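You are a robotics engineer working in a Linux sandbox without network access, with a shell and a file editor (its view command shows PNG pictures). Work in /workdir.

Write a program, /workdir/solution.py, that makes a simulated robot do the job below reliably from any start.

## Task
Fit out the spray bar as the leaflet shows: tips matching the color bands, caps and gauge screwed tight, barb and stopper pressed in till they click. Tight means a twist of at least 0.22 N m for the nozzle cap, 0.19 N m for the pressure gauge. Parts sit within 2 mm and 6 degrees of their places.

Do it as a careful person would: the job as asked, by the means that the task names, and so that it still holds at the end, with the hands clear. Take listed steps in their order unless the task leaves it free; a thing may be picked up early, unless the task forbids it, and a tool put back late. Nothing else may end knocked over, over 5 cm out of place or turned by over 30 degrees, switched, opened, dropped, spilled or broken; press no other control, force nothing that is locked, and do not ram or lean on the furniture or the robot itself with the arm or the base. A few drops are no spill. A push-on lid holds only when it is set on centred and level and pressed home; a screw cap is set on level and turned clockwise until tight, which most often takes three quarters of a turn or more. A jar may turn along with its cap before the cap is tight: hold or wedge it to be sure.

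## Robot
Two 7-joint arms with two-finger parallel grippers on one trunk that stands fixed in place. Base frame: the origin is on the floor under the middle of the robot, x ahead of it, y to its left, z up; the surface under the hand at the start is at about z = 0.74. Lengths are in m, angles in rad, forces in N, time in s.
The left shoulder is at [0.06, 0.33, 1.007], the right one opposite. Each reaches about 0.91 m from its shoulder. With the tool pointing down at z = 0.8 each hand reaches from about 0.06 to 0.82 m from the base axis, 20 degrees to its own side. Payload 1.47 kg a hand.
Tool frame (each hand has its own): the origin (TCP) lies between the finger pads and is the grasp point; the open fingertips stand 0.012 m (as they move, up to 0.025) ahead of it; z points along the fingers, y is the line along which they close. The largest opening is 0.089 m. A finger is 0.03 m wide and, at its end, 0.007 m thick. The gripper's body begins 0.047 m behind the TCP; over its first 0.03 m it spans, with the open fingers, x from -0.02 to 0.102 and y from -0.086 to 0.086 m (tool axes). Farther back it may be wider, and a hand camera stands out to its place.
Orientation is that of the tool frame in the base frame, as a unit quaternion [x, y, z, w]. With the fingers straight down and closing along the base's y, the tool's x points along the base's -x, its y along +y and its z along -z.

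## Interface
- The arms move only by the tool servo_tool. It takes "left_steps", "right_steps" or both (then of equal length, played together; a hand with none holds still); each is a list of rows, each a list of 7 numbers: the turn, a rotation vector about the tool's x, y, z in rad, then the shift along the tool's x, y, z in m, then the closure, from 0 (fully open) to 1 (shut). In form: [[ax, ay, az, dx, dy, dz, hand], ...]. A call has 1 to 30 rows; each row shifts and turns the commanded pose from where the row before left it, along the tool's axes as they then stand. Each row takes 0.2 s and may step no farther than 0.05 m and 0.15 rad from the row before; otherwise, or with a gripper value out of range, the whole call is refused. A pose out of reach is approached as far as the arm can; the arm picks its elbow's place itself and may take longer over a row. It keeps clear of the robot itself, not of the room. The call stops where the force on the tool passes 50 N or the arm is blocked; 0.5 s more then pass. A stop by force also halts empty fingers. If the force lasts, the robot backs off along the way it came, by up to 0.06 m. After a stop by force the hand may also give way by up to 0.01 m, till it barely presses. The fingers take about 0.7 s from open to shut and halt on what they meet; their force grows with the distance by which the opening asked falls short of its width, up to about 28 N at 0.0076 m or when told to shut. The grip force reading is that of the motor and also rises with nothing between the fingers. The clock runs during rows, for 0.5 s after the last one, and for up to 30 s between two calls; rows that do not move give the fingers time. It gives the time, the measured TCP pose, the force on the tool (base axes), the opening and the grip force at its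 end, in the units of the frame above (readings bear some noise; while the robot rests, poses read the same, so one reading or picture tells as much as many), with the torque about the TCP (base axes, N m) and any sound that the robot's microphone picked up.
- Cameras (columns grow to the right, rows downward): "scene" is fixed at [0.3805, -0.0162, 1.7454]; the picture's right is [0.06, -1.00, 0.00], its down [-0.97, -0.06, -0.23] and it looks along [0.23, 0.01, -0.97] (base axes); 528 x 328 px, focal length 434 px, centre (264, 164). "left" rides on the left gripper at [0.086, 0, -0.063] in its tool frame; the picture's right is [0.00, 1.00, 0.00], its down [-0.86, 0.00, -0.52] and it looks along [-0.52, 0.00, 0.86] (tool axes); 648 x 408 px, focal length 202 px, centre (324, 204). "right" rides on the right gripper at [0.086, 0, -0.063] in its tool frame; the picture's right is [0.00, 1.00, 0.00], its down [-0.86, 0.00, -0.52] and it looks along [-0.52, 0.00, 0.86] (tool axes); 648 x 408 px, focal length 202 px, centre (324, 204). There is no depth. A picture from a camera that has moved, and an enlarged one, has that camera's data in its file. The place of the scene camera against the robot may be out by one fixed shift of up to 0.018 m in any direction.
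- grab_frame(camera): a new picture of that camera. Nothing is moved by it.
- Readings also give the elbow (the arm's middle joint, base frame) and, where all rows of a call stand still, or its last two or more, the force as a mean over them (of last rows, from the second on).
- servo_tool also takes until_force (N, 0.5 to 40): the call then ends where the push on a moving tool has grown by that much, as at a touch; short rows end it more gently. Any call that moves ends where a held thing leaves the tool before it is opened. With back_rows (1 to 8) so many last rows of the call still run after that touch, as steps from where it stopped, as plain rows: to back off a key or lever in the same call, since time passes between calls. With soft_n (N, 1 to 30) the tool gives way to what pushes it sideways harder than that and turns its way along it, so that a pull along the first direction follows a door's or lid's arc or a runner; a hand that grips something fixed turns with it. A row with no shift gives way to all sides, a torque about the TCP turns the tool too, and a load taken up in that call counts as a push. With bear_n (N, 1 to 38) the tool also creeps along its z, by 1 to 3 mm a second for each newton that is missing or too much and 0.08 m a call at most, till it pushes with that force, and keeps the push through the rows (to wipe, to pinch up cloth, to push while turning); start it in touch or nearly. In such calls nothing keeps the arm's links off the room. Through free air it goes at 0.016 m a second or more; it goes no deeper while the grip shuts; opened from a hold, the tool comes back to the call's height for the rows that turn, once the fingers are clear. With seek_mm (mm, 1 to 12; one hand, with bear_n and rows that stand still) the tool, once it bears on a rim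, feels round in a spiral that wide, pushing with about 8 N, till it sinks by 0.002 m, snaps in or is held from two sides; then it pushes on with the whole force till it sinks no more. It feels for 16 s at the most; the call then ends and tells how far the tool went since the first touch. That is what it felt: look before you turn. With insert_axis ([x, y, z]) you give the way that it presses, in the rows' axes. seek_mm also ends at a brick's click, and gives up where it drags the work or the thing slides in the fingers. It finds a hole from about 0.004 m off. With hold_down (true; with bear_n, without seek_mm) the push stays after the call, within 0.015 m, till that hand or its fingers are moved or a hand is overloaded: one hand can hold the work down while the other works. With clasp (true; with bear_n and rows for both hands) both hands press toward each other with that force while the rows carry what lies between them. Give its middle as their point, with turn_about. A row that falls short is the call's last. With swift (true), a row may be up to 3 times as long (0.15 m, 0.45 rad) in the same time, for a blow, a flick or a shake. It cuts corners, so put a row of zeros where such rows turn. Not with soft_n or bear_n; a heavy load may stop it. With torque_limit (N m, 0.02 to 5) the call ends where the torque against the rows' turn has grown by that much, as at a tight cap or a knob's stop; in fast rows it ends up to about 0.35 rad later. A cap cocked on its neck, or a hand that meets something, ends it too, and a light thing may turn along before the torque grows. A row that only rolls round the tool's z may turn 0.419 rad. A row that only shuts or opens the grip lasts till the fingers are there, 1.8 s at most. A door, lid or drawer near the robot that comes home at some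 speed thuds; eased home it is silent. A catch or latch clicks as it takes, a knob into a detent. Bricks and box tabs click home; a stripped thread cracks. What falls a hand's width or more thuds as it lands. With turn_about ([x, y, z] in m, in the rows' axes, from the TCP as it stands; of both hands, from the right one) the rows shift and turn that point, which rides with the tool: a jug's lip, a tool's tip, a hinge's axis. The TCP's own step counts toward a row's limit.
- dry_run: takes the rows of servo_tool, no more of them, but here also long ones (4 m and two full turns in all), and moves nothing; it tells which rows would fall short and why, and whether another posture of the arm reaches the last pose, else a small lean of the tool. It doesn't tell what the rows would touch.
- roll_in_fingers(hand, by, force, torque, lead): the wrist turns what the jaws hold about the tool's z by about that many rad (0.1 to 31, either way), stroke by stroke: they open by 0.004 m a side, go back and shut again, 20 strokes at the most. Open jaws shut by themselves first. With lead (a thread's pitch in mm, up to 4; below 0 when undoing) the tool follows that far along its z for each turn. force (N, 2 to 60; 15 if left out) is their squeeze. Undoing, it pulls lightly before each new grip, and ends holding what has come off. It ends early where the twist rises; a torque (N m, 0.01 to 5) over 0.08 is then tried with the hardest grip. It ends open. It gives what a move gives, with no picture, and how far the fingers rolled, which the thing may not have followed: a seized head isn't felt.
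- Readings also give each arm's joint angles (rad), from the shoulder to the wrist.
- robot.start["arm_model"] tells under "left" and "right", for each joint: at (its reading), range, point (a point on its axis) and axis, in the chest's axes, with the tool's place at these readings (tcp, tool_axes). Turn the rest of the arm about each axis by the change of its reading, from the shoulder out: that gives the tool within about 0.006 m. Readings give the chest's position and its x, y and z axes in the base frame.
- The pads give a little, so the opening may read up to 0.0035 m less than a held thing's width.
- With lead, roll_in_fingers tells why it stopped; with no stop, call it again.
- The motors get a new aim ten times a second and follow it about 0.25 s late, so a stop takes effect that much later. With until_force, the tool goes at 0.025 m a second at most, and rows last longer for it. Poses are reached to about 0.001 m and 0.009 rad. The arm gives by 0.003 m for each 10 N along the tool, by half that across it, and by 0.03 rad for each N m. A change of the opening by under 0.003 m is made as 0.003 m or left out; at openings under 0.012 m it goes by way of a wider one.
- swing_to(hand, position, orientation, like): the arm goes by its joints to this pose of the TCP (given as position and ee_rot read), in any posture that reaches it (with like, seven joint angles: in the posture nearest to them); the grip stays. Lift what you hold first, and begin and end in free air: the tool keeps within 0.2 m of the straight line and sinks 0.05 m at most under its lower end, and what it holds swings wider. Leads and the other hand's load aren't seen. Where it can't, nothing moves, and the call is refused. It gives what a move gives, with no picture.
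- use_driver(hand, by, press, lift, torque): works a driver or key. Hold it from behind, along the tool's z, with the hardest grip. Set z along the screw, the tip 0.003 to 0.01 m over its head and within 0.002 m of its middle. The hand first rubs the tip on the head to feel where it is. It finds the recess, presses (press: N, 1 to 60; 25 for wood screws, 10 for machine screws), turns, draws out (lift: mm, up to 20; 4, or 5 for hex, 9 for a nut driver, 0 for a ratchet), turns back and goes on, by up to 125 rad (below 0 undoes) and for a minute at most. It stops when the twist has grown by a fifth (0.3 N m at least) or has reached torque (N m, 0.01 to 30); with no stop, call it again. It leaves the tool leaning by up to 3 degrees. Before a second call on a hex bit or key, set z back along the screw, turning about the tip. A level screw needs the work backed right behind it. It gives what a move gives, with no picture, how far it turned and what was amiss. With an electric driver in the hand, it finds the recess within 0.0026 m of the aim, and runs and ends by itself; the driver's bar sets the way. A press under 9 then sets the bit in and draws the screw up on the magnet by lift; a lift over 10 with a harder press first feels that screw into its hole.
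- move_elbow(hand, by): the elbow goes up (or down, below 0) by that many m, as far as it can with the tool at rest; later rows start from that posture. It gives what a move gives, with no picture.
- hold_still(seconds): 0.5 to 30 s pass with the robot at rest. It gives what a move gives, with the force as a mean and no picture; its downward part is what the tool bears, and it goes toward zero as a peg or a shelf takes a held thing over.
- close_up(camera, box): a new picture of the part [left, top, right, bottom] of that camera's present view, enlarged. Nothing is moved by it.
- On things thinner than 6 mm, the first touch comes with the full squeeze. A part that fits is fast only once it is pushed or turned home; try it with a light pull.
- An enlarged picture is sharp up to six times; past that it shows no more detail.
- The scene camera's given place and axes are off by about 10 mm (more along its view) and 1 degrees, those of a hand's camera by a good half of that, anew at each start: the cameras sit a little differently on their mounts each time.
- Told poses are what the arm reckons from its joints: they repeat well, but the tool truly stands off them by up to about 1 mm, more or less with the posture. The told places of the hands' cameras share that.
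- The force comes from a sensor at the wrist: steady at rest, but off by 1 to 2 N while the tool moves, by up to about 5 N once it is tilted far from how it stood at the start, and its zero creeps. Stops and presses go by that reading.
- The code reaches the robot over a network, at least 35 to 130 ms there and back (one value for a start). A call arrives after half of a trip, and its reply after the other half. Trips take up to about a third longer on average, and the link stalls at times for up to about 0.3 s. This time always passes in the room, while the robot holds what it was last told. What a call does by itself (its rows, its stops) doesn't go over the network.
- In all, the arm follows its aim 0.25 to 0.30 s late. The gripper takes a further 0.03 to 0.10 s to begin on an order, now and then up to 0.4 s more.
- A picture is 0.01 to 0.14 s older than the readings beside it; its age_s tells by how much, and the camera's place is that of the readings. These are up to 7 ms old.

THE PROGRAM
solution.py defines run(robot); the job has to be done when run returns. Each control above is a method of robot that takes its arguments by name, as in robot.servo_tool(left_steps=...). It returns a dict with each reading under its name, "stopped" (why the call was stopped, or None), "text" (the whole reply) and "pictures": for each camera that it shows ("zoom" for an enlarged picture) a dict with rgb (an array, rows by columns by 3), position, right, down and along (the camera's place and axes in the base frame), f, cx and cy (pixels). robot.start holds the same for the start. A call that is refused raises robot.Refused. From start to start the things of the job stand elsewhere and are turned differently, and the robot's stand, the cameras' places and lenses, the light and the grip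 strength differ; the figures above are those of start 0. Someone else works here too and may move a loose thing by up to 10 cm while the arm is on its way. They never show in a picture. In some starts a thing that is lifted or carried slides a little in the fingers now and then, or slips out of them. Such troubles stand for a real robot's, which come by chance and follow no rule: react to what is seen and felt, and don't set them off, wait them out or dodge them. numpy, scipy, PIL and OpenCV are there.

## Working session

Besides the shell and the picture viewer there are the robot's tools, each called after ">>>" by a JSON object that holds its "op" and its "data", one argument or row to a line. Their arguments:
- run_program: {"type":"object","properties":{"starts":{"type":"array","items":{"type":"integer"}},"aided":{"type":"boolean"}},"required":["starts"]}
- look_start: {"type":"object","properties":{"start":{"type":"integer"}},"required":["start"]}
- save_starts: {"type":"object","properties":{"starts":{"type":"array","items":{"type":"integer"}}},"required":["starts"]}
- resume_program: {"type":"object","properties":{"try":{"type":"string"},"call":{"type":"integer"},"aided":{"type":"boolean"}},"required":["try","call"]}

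Start 0 reads:
clock: 0.0
left_position: [0.4522, 0.2074, 1.0748]
left_ee_rot: [0.0, 1.0, 0.001, 0.0]
left_wrist_force: [0.0, 0.0, 0.0]
left_wrist_torque: [0.0, 0.0, 0.0]
left_gripper_width: 0.0888
left_grasp_force: 0.2
left_joint angles: [1.138, -0.316, -0.705, 1.969, -0.208, 1.422, -2.655]
left_elbow: [0.0691, 0.3929, 1.2978]
right_position: [0.4349, -0.1582, 1.0254]
right_ee_rot: [-0.003, 1.0, -0.003, 0.002]
right_wrist_force: [0.0, 0.0, 0.0]
right_wrist_torque: [0.0, 0.0, 0.0]
right_gripper_width: 0.0888
right_grasp_force: 0.1
right_joint angles: [1.45, -0.374, -0.878, 2.098, -0.304, 1.302, -2.457]
right_elbow: [0.091, -0.4099, 1.292]
chest position: [0.0, -0.0001, 1.007]
chest axes: [[1.0, 0.0, 0.0], [0.0, 1.0, 0.0], [0.0, 0.0, 1.0]]
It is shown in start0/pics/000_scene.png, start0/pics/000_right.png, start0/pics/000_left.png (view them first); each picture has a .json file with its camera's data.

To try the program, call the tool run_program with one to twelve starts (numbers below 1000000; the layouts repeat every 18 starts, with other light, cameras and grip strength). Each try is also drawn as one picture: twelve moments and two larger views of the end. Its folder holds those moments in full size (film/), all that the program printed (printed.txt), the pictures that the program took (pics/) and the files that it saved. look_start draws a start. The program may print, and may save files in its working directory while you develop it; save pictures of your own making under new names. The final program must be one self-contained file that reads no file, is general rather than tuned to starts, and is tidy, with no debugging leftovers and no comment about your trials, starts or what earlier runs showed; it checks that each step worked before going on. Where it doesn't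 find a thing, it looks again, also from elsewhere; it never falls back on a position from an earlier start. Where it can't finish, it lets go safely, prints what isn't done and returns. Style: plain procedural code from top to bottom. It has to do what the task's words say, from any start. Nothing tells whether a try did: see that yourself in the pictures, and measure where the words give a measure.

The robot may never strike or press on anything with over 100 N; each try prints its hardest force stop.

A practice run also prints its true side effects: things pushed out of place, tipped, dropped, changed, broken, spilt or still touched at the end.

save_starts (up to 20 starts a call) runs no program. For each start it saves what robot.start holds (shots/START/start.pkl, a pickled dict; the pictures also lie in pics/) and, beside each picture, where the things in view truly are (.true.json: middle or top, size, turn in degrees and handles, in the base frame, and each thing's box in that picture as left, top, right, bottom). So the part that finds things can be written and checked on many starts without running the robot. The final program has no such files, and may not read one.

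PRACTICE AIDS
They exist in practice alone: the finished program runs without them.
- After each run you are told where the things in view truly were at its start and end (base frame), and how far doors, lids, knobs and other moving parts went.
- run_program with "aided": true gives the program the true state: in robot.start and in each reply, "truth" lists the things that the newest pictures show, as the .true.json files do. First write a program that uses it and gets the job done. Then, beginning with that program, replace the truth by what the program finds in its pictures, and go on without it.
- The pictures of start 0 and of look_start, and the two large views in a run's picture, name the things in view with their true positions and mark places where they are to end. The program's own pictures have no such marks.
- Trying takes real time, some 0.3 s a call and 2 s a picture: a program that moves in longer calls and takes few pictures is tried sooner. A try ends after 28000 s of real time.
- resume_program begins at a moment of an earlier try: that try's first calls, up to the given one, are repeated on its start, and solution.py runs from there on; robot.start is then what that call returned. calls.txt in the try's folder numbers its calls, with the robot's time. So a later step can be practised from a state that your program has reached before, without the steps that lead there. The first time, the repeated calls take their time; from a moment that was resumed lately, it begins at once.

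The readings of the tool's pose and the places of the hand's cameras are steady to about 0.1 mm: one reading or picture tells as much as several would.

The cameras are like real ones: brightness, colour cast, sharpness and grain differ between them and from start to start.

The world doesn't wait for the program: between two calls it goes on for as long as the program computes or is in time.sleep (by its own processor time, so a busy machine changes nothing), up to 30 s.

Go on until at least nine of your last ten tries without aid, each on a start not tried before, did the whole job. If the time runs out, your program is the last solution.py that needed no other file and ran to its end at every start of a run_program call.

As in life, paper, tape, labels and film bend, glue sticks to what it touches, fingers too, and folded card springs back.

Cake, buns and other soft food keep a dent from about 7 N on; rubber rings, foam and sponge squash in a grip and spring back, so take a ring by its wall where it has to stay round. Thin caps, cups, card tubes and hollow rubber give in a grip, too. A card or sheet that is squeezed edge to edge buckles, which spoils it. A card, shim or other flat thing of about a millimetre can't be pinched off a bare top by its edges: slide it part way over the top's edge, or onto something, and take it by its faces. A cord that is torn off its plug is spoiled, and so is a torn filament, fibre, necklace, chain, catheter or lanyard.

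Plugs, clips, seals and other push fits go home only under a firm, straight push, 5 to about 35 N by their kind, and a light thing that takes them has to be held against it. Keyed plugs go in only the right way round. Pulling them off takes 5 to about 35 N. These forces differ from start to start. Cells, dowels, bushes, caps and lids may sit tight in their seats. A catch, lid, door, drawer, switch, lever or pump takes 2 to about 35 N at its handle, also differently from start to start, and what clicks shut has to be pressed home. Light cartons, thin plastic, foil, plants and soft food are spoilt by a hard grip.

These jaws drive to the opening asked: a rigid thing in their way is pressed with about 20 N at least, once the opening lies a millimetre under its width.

```bash
cd /workdir; ls -laR . | head -50; cat start0/pics/*.json; nproc; free -g; python3 -c "import cv2, scipy, numpy; print(cv2.__version__, scipy.__version__, numpy.__version__)"
```

```text
.:
total 16
drwxr-xr-x  4 agent agent 4096 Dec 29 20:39 .
drwxr-xr-x 22 root  root  4096 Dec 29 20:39 ..
drwxr-xr-x  2 agent agent 4096 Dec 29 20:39 pics
drwxr-xr-x  3 agent agent 4096 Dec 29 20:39 start0

./pics:
total 8
drwxr-xr-x 2 agent agent 4096 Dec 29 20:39 .
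drwxr-xr-x 4 agent agent 4096 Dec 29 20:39 ..

./start0:
total 12
drwxr-xr-x 3 agent agent 4096 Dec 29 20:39 .
drwxr-xr-x 4 agent agent 4096 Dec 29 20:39 ..
drwxr-xr-x 2 agent agent 4096 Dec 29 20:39 pics

./start0/pics:
total 964
drwxr-xr-x 2 agent agent   4096 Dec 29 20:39 .
drwxr-xr-x 3 agent agent   4096 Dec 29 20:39 ..
-rw-r--r-- 1 agent agent    194 Jan  1  1970 000_left.json
-rw-r--r-- 1 agent agent 348023 Jan  1  1970 000_left.png
-rw-r--r-- 1 agent agent    196 Jan  1  1970 000_right.json
-rw-r--r-- 1 agent agent 338465 Jan  1  1970 000_right.png
-rw-r--r-- 1 agent agent    196 Jan  1  1970 000_scene.json
-rw-r--r-- 1 agent agent 277542 Jan  1  1970 000_scene.png
{"position": [0.3657, 0.207, 1.1377], "right": [0.0018, 1.0, 0.0032], "down": [0.8563, -0.0032, 0.5164], "along": [0.5164, 0.0017, -0.8563], "f": 202.0, "cx": 324.0, "cy": 204.0, "age_s": 0.052}{"position": [0.3484, -0.1582, 1.0879], "right": [-0.0056, 1.0, -0.0064], "down": [0.8541, 0.0081, 0.52], "along": [0.5201, -0.0025, -0.8541], "f": 202.0, "cx": 324.0, "cy": 204.0, "age_s": 0.029}{"position": [0.3805, -0.0162, 1.7454], "right": [0.0607, -0.9982, 0.0], "down": [-0.9702, -0.059, -0.235], "along": [0.2346, 0.0143, -0.972], "f": 433.7, "cx": 264.0, "cy": 164.0, "age_s": 0.052}2
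               total        used        free      shared  buff/cache   available
Mem:               3           0           3           0           0           3
Swap:              0           0           0
4.12.0 1.16.1 2.3.5
```

View /workdir/start0/pics/000_scene.png

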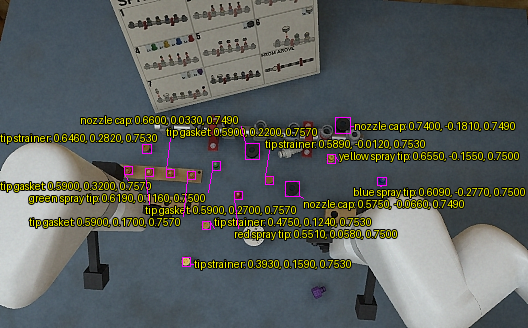

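View /workdir/start0/pics/000_right.png

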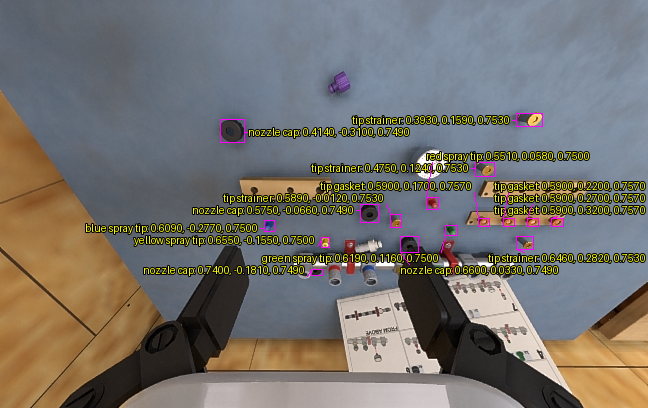

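View /workdir/start0/pics/000_left.png

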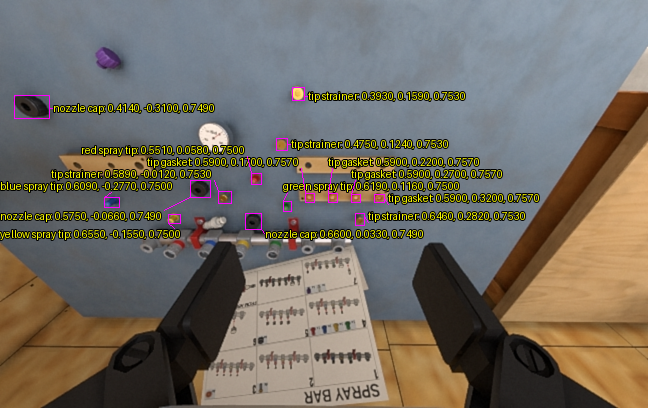

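>>> {"op": "save_starts", "data": {
  "starts": [0,1,2,3,4,5,6,7,8,9,10,11,12,13,14,15,16,17]
}}

```text
shots/0: start.pkl, pics/000_scene.true.json, pics/000_right.true.json, pics/000_left.true.json
shots/1: start.pkl, pics/000_scene.true.json, pics/000_right.true.json, pics/000_left.true.json
shots/2: start.pkl, pics/000_scene.true.json, pics/000_right.true.json, pics/000_left.true.json
shots/3: start.pkl, pics/000_scene.true.json, pics/000_right.true.json, pics/000_left.true.json
shots/4: start.pkl, pics/000_scene.true.json, pics/000_right.true.json, pics/000_left.true.json
shots/5: start.pkl, pics/000_scene.true.json, pics/000_right.true.json, pics/000_left.true.json
shots/6: start.pkl, pics/000_scene.true.json, pics/000_right.true.json, pics/000_left.true.json
shots/7: start.pkl, pics/000_scene.true.json, pics/000_right.true.json, pics/000_left.true.json
shots/8: start.pkl, pics/000_scene.true.json, pics/000_right.true.json, pics/000_left.true.json
shots/9: start.pkl, pics/000_scene.true.json, pics/000_right.true.json, pics/000_left.true.json
shots/10: start.pkl, pics/000_scene.true.json, pics/000_right.true.json, pics/000_left.true.json
shots/11: start.pkl, pics/000_scene.true.json, pics/000_right.true.json, pics/000_left.true.json
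shots/12: start.pkl, pics/000_scene.true.json, pics/000_right.true.json, pics/000_left.true.json
shots/13: start.pkl, pics/000_scene.true.json, pics/000_right.true.json, pics/000_left.true.json
shots/14: start.pkl, pics/000_scene.true.json, pics/000_right.true.json, pics/000_left.true.json
shots/15: start.pkl, pics/000_scene.true.json, pics/000_right.true.json, pics/000_left.true.json
shots/16: start.pkl, pics/000_scene.true.json, pics/000_right.true.json, pics/000_left.true.json
shots/17: start.pkl, pics/000_scene.true.json, pics/000_right.true.json, pics/000_left.true.json
```

```bash
cd /workdir; ls -la shots/0 shots/0/pics; cat shots/0/pics/000_scene.true.json; echo; python3 -c "
import pickle
s=pickle.load(open('shots/0/start.pkl','rb'))
for k,v in s.items():
    if k=='pictures':
        for c,p in v.items():
            print(c,{a:(b.shape if a=='rgb' else b) for a,b in p.items()})
    else: print(k,repr(v))
"
```

```text
shots/0:
total 2076
drwxr-xr-x  3 agent agent    4096 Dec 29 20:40 .
drwxr-xr-x 20 agent agent    4096 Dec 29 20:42 ..
drwxr-xr-x  2 agent agent    4096 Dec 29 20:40 pics
-rw-r--r--  1 agent agent 2110569 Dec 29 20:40 start.pkl

shots/0/pics:
total 940
drwxr-xr-x 2 agent agent   4096 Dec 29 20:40 .
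drwxr-xr-x 3 agent agent   4096 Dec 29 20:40 ..
-rw-r--r-- 1 agent agent    194 Jan  1  1970 000_left.json
-rw-r--r-- 1 agent agent 334473 Jan  1  1970 000_left.png
-rw-r--r-- 1 agent agent   2744 Jan  1  1970 000_left.true.json
-rw-r--r-- 1 agent agent    196 Jan  1  1970 000_right.json
-rw-r--r-- 1 agent agent 326132 Jan  1  1970 000_right.png
-rw-r--r-- 1 agent agent   2777 Jan  1  1970 000_right.true.json
-rw-r--r-- 1 agent agent    196 Jan  1  1970 000_scene.json
-rw-r--r-- 1 agent agent 266042 Jan  1  1970 000_scene.png
-rw-r--r-- 1 agent agent   2748 Jan  1  1970 000_scene.true.json
{"time_s": 0.0, "things": [{"name": "tip strainer", "centre": [0.646, 0.282, 0.753], "size": [0.019, 0.019, 0.027], "yaw": 162.0, "tilt": 0, "foot_top_z": [0.74, 0.767], "box": [142, 144, 151, 153]}, {"name": "tip gasket", "centre": [0.59, 0.32, 0.757], "size": [0.019, 0.018, 0.004], "yaw": -90.0, "tilt": 0, "foot_top_z": [0.755, 0.759], "box": [124, 166, 132, 174]}, {"name": "green spray tip", "centre": [0.619, 0.116, 0.75], "size": [0.019, 0.019, 0.02], "yaw": -31.0, "tilt": 0, "foot_top_z": [0.74, 0.76], "box": [212, 161, 220, 170]}, {"name": "tip strainer", "centre": [0.475, 0.124, 0.753], "size": [0.019, 0.019, 0.027], "yaw": 178.0, "tilt": 0, "foot_top_z": [0.74, 0.767], "box": [202, 221, 210, 229]}, {"name": "tip gasket", "centre": [0.59, 0.27, 0.757], "size": [0.019, 0.018, 0.004], "yaw": -90.0, "tilt": 0, "foot_top_z": [0.755, 0.759], "box": [145, 168, 153, 176]}, {"name": "yellow spray tip", "centre": [0.655, -0.155, 0.75], "size": [0.019, 0.019, 0.02], "yaw": -9.0, "tilt": 0, "foot_top_z": [0.74, 0.76], "box": [327, 154, 335, 163]}, {"name": "tip strainer", "centre": [0.589, -0.012, 0.753], "size": [0.019, 0.019, 0.027], "yaw": 110.0, "tilt": 0, "foot_top_z": [0.74, 0.767],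 "box": [265, 176, 273, 184]}, {"name": "tip gasket", "centre": [0.59, 0.22, 0.757], "size": [0.019, 0.018, 0.004], "yaw": -90.0, "tilt": 0, "foot_top_z": [0.755, 0.759], "box": [166, 169, 174, 177]}, {"name": "blue spray tip", "centre": [0.609, -0.277, 0.75], "size": [0.019, 0.019, 0.02], "yaw": -86.0, "tilt": 0, "foot_top_z": [0.74, 0.76], "box": [377, 177, 386, 185]}, {"name": "tip strainer", "centre": [0.393, 0.159, 0.753], "size": [0.019, 0.019, 0.027], "yaw": 21.0, "tilt": 0, "foot_top_z": [0.74, 0.767], "box": [182, 257, 190, 266]}, {"name": "tip gasket", "centre": [0.59, 0.17, 0.757], "size": [0.019, 0.018, 0.004], "yaw": -90.0, "tilt": 0, "foot_top_z": [0.755, 0.759], "box": [187, 171, 195, 179]}, {"name": "red spray tip", "centre": [0.551, 0.058, 0.75], "size": [0.019, 0.019, 0.02], "yaw": 166.0, "tilt": 0, "foot_top_z": [0.74, 0.76], "box": [234, 191, 242, 199]}, {"name": "nozzle cap", "centre": [0.575, -0.066, 0.749], "size": [0.034, 0.034, 0.017], "yaw": -137.0, "tilt": 0, "foot_top_z": [0.74, 0.757], "box": [285, 181, 299, 196]}, {"name": "nozzle cap", "centre": [0.66, 0.033, 0.749], "size": [0.034, 0.034, 0.017], "yaw": -124.0, "tilt": 0, "foot_top_z": [0.74, 0.757], "box": [245, 143, 259, 159]}, {"name": "nozzle cap", "centre": [0.74, -0.181, 0.749], "size": [0.034, 0.034, 0.017], "yaw": -105.0, "tilt": 0, "foot_top_z": [0.74, 0.757], "box": [335, 117, 350, 133]}, {"name": "nozzle cap", "centre": [0.414, -0.31, 0.749], "size": [0.034, 0.034, 0.017], "yaw": 156.0, "tilt": 0, "foot_top_z": [0.74, 0.757]}]}
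stopped None
text 'clock: 0.0\nleft_position: [0.4522, 0.2074, 1.0748]\nleft_ee_rot: [0.0, 1.0, 0.001, 0.0]\nleft_wrist_force: [0.0, 0.0, 0.0]\nleft_wrist_torque: [0.0, 0.0, 0.0]\nleft_gripper_width: 0.0888\nleft_grasp_force: 0.2\nleft_joint angles: [1.138, -0.316, -0.705, 1.969, -0.208, 1.422, -2.655]\nleft_elbow: [0.0691, 0.3929, 1.2978]\nright_position: [0.4349, -0.1582, 1.0254]\nright_ee_rot: [-0.003, 1.0, -0.003, 0.002]\nright_wrist_force: [0.0, 0.0, 0.0]\nright_wrist_torque: [0.0, 0.0, 0.0]\nright_gripper_width: 0.0888\nright_grasp_force: 0.1\nright_joint angles: [1.45, -0.374, -0.878, 2.098, -0.304, 1.302, -2.457]\nright_elbow: [0.091, -0.4099, 1.292]\nchest position: [0.0, -0.0001, 1.007]\nchest axes: [[1.0, 0.0, 0.0], [0.0, 1.0, 0.0], [0.0, 0.0, 1.0]]'
clock 0.0
left_position [0.4522, 0.2074, 1.0748]
left_ee_rot [0.0, 1.0, 0.001, 0.0]
left_wrist_force [0.0, 0.0, 0.0]
left_wrist_torque [0.0, 0.0, 0.0]
left_gripper_width 0.0888
left_grasp_force 0.2
left_joint angles [1.138, -0.316, -0.705, 1.969, -0.208, 1.422, -2.655]
left_elbow [0.0691, 0.3929, 1.2978]
right_position [0.4349, -0.1582, 1.0254]
right_ee_rot [-0.003, 1.0, -0.003, 0.002]
right_wrist_force [0.0, 0.0, 0.0]
right_wrist_torque [0.0, 0.0, 0.0]
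right_gripper_width 0.0888
right_grasp_force 0.1
right_joint angles [1.45, -0.374, -0.878, 2.098, -0.304, 1.302, -2.457]
right_elbow [0.091, -0.4099, 1.292]
chest position [0.0, -0.0001, 1.007]
chest axes [[1.0, 0.0, 0.0], [0.0, 1.0, 0.0], [0.0, 0.0, 1.0]]
scene {'position': array([ 0.3805, -0.0162,  1.7454]), 'right': array([ 0.0607, -0.9982,  0.    ]), 'down': array([-0.9702, -0.059 , -0.235 ]), 'along': array([ 0.2346,  0.0143, -0.972 ]), 'f': 433.7, 'cx': 264.0, 'cy': 164.0, 'age_s': 0.052, 'rgb': (328, 528, 3)}
right {'position': array([ 0.3484, -0.1582,  1.0879]), 'right': array([-0.0056,  1.    , -0.0064]), 'down': array([0.8541, 0.0081, 0.52  ]), 'along': array([ 0.5201, -0.0025, -0.8541]), 'f': 202.0, 'cx': 324.0, 'cy': 204.0, 'age_s': 0.029, 'rgb': (408, 648, 3)}
left {'position': array([0.3657, 0.207 , 1.1377]), 'right': array([0.0018, 1.    , 0.0032]), 'down': array([ 0.8563, -0.0032,  0.5164]), 'along': array([ 0.5164,  0.0017, -0.8563]), 'f': 202.0, 'cx': 324.0, 'cy': 204.0, 'age_s': 0.052, 'rgb': (408, 648, 3)}
arm_model {'left': {'at': [1.13778, -0.3166, -0.70581, 1.96803, -0.20752, 1.42227, -2.65395], 'range': [[-3.05433, 3.05433], [-2.02458, 2.05949], [-3.05433, 3.05433], [-0.05236, 3.15905], [-3.05433, 3.05433], [-1.65806, 3.10669], [-3.05433, 3.05433]], 'point': [[0.06, 0.33, 0.0], [0.06, 0.33, 0.0], [0.0217, 0.4128, 0.2784], [0.0686, 0.3926, 0.2909], [0.3851, 0.2424, 0.3148], [0.3851, 0.2424, 0.3148], [0.4522, 0.207, 0.2177]], 'axis': [[0.0, 0.0, -1.0], [0.9077, 0.4196, 0.0], [0.1306, -0.2825, -0.9503], [0.4323, 0.8789, -0.2019], [-0.8733, 0.4638, 0.1491], [0.4693, 0.8831, 0.0018], [0.0002, -0.0022, 1.0]], 'slides': [False, False, False, False, False, False, False], 'tcp': [0.4521, 0.2073, 0.0679], 'tool_axes': [[-1.0, 0.0008, 0.0002], [0.0008, 1.0,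 0.0022], [-0.0002, 0.0022, -1.0]]}, 'right': {'at': [1.45089, -0.37333, -0.87825, 2.09719, -0.30386, 1.30271, -2.45742], 'range': [[-3.05433, 3.05433], [-2.02458, 2.05949], [-3.05433, 3.05433], [-0.05236, 3.15905], [-3.05433, 3.05433], [-1.65806, 3.10669], [-3.05433, 3.05433]], 'point': [[0.06, -0.33, 0.0], [0.06, -0.33, 0.0], [0.0472, -0.4361, 0.2728], [0.0911, -0.41, 0.285], [0.3755, -0.205, 0.2652], [0.3755, -0.205, 0.2652], [0.4345, -0.1573, 0.1681]], 'axis': [[0.0, 0.0, 1.0], [-0.9928, 0.1197, 0.0], [-0.0437, -0.3621, 0.9311], [-0.5481, 0.7879, 0.2807], [0.7441, 0.6126, -0.2665], [-0.6373, 0.7706, -0.0079], [0.0038, -0.0071, -1.0]], 'slides': [False, False, False, False, False, False, False], 'tcp': [0.435, -0.1583, 0.0183], 'tool_axes': [[-1.0, -0.0067, -0.0038], [-0.0067, 1.0, -0.0072], [0.0038, -0.0071, -1.0]]}}
```

```bash
cd /workdir; mkdir -p v; python3 -c "
import cv2,numpy as np
for g in range(3):
    ims=[cv2.imread(f'shots/{i}/pics/000_scene.png') for i in range(g*6,g*6+6)]
    ims=[cv2.resize(i,None,fx=1.6,fy=1.6,interpolation=cv2.INTER_CUBIC) for i in ims]
    cv2.imwrite(f'v/sc{g}.png',np.vstack([np.hstack(ims[k:k+2]) for k in (0,2,4)]))
"
cat > solution.py <<'E'
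def run(robot):
    for box in ([110,0,330,115],[140,100,390,180],[100,140,240,230],[240,150,400,310]):
        robot.close_up(camera="scene", box=box)
    for box in ([190,240,410,408],[130,200,260,270],[240,200,370,270]):
        robot.close_up(camera="left", box=box)
E
```

```text
(no output)
```

View /workdir/v/sc0.png

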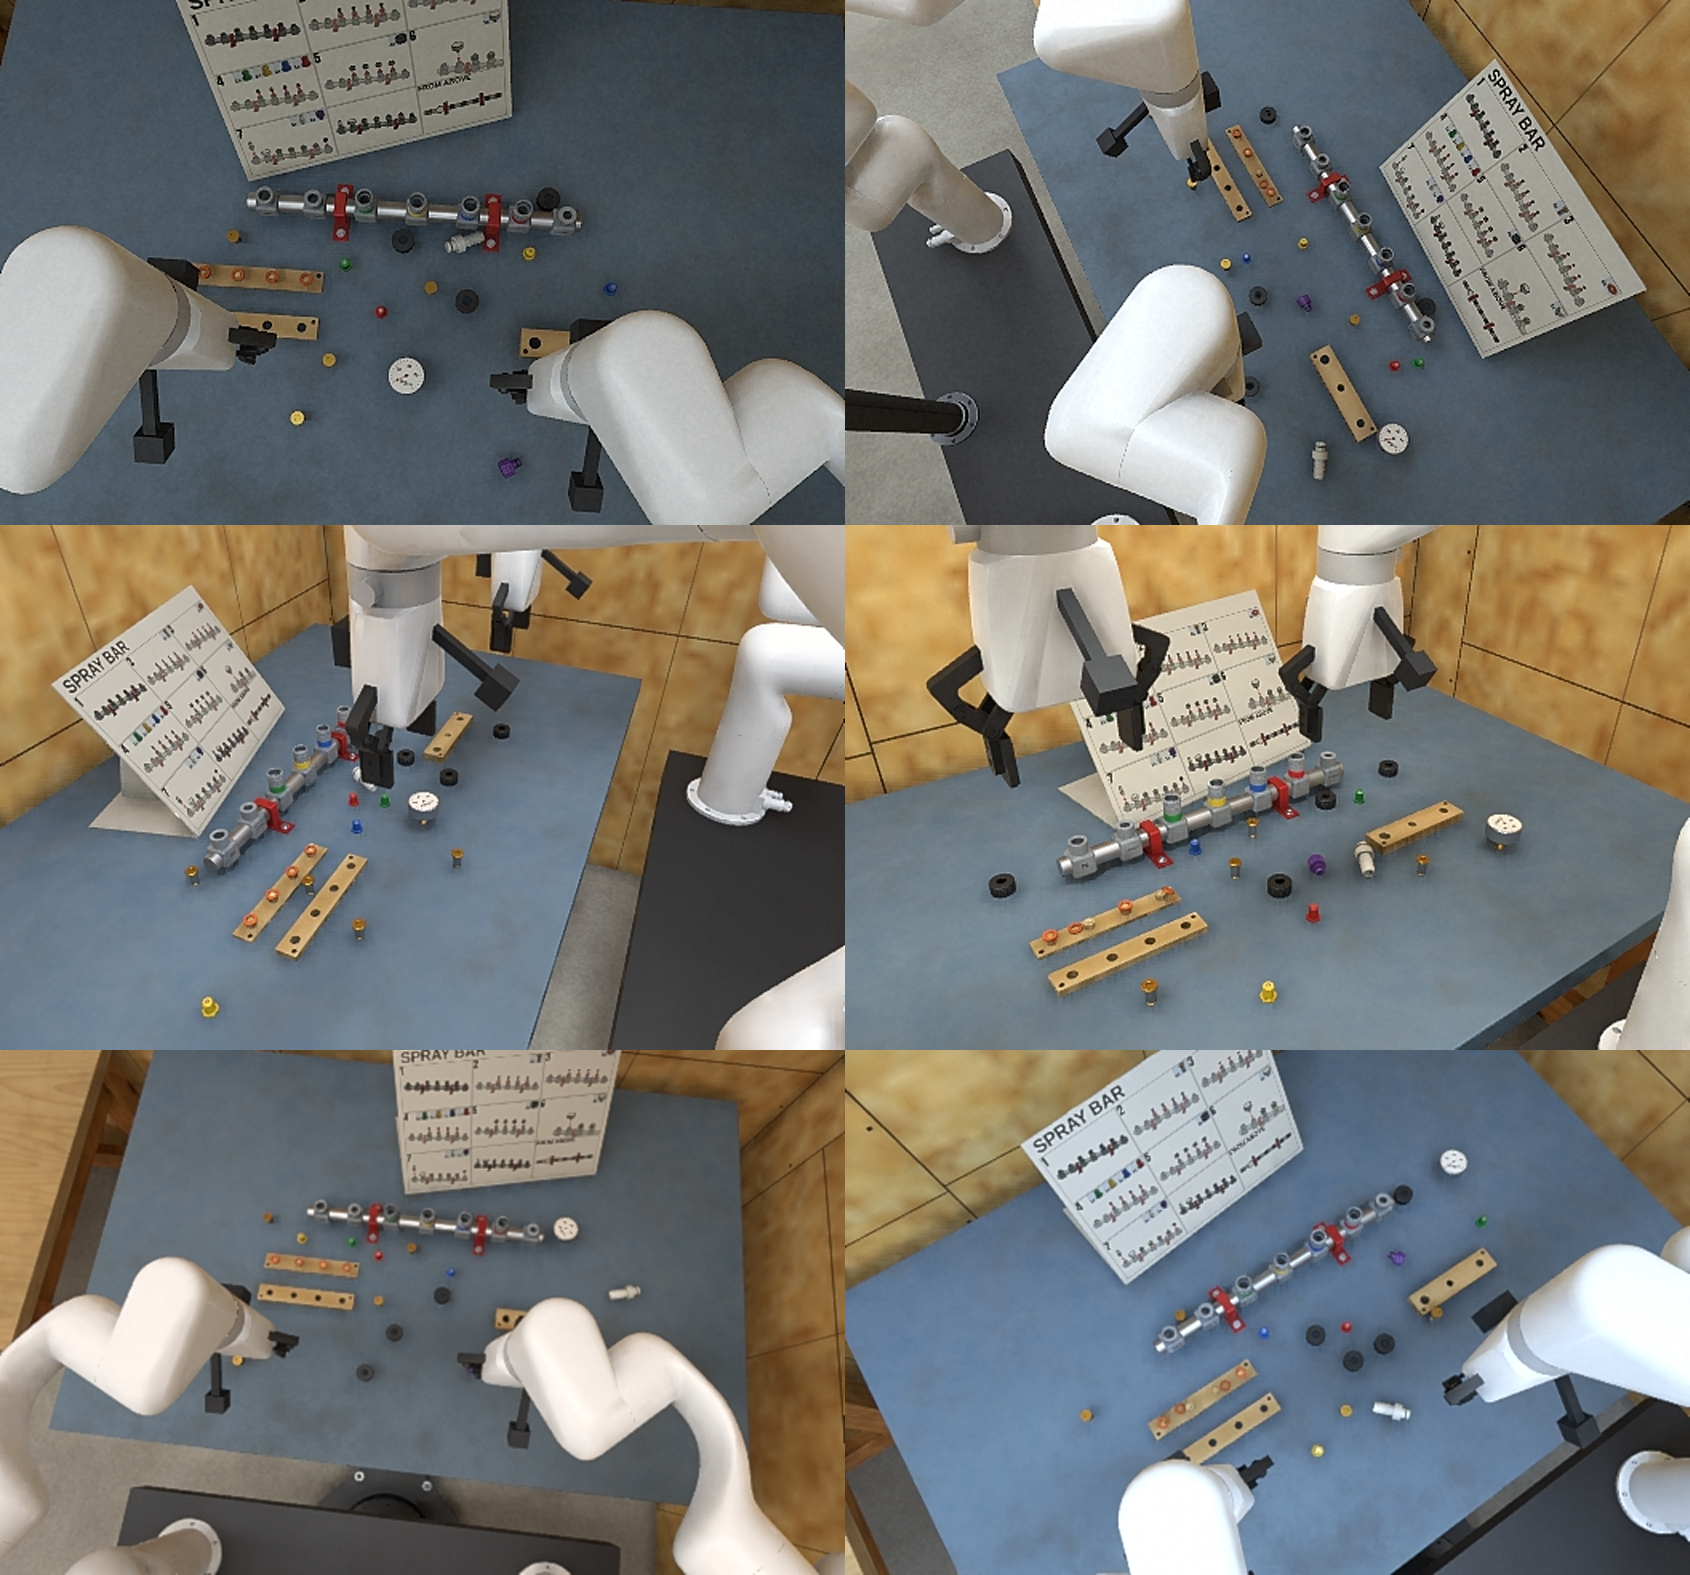

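>>> {"op": "run_program", "data": {
  "starts": [0],
  "aided": true
}}

```text
start 0: the program ran to its end; ended at 1 s after 7 calls; force stops 0; side effects: none; picture: runs/002_start0/film.png
truly, at the start (base frame, m): tip strainer middle [0.646, 0.282, 0.753], turned 162.0 degrees; tip gasket middle [0.59, 0.32, 0.757], turned -90.0 degrees; green spray tip middle [0.619, 0.116, 0.75], turned -31.0 degrees; tip strainer middle [0.475, 0.124, 0.753], turned 178.0 degrees; tip gasket middle [0.59, 0.27, 0.757], turned -90.0 degrees; yellow spray tip middle [0.655, -0.155, 0.75], turned -9.0 degrees; tip strainer middle [0.589, -0.012, 0.753], turned 110.0 degrees; tip gasket middle [0.59, 0.22, 0.757], turned -90.0 degrees; blue spray tip middle [0.609, -0.277, 0.75], turned -86.0 degrees; tip strainer middle [0.393, 0.159, 0.753], turned 21.0 degrees; tip gasket middle [0.59, 0.17, 0.757], turned -90.0 degrees; red spray tip middle [0.551, 0.058, 0.75], turned 166.0 degrees; nozzle cap middle [0.575, -0.066, 0.749], turned -137.0 degrees; nozzle cap middle [0.66, 0.033, 0.749], turned -124.0 degrees; nozzle cap middle [0.74, -0.181, 0.749], turned -105.0 degrees; nozzle cap middle [0.414, -0.31, 0.749], turned 156.0 degrees
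truly, at the end (base frame, m): tip strainer middle [0.646, 0.282, 0.753], turned 162.0 degrees; tip gasket middle [0.59, 0.32, 0.757], turned -90.0 degrees; green spray tip middle [0.619, 0.116, 0.75], turned -31.0 degrees; tip strainer middle [0.475, 0.124, 0.753], turned 178.0 degrees; tip gasket middle [0.59, 0.27, 0.757], turned -90.0 degrees; yellow spray tip middle [0.655, -0.155, 0.75], turned -9.0 degrees; tip strainer middle [0.589, -0.012, 0.753], turned 110.0 degrees; tip gasket middle [0.59, 0.22, 0.757], turned -90.0 degrees; blue spray tip middle [0.609, -0.277, 0.75], turned -86.0 degrees; tip strainer middle [0.393, 0.159, 0.753], turned 21.0 degrees; tip gasket middle [0.59, 0.17, 0.757], turned -90.0 degrees; red spray tip middle [0.551, 0.058, 0.75], turned 166.0 degrees; nozzle cap middle [0.575, -0.066, 0.749], turned -137.0 degrees; nozzle cap middle [0.66, 0.033, 0.749], turned -124.0 degrees; nozzle cap middle [0.74, -0.181, 0.749], turned -105.0 degrees; nozzle cap middle [0.414, -0.31, 0.749], turned 156.0 degrees
```

```bash
cd /workdir; ls runs/*; ls runs/002_start0/pics; cat runs/002_start0/calls.txt; cat runs/002_start0/pics/*001*.json; python3 -c "
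import cv2,glob
for f in sorted(glob.glob('runs/002_start0/pics/*.png')): print(f,cv2.imread(f).shape)"
```

```text
calls.txt
film
film.png
pics
printed.txt
solution.py
000_left.json
000_left.png
000_right.json
000_right.png
000_scene.json
000_scene.png
001_zoom.json
001_zoom.png
002_zoom.json
002_zoom.png
003_zoom.json
003_zoom.png
004_zoom.json
004_zoom.png
005_zoom.json
005_zoom.png
006_zoom.json
006_zoom.png
007_zoom.json
007_zoom.png
1 0.1 s close_up
2 0.2 s close_up
3 0.3 s close_up
4 0.4 s close_up
5 0.5 s close_up
6 0.6 s close_up
7 0.7 s close_up
{"position": [0.3805, -0.0162, 1.7454], "right": [0.0607, -0.9982, 0.0], "down": [-0.9702, -0.059, -0.235], "along": [0.2346, 0.0143, -0.972], "f": 1040.9, "cx": 369.6, "cy": 393.6, "age_s": 0.032}runs/002_start0/pics/000_left.png (408, 648, 3)
runs/002_start0/pics/000_right.png (408, 648, 3)
runs/002_start0/pics/000_scene.png (328, 528, 3)
runs/002_start0/pics/001_zoom.png (328, 528, 3)
runs/002_start0/pics/002_zoom.png (328, 528, 3)
runs/002_start0/pics/003_zoom.png (328, 528, 3)
runs/002_start0/pics/004_zoom.png (328, 528, 3)
runs/002_start0/pics/005_zoom.png (408, 648, 3)
runs/002_start0/pics/006_zoom.png (408, 648, 3)
runs/002_start0/pics/007_zoom.png (408, 648, 3)
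```

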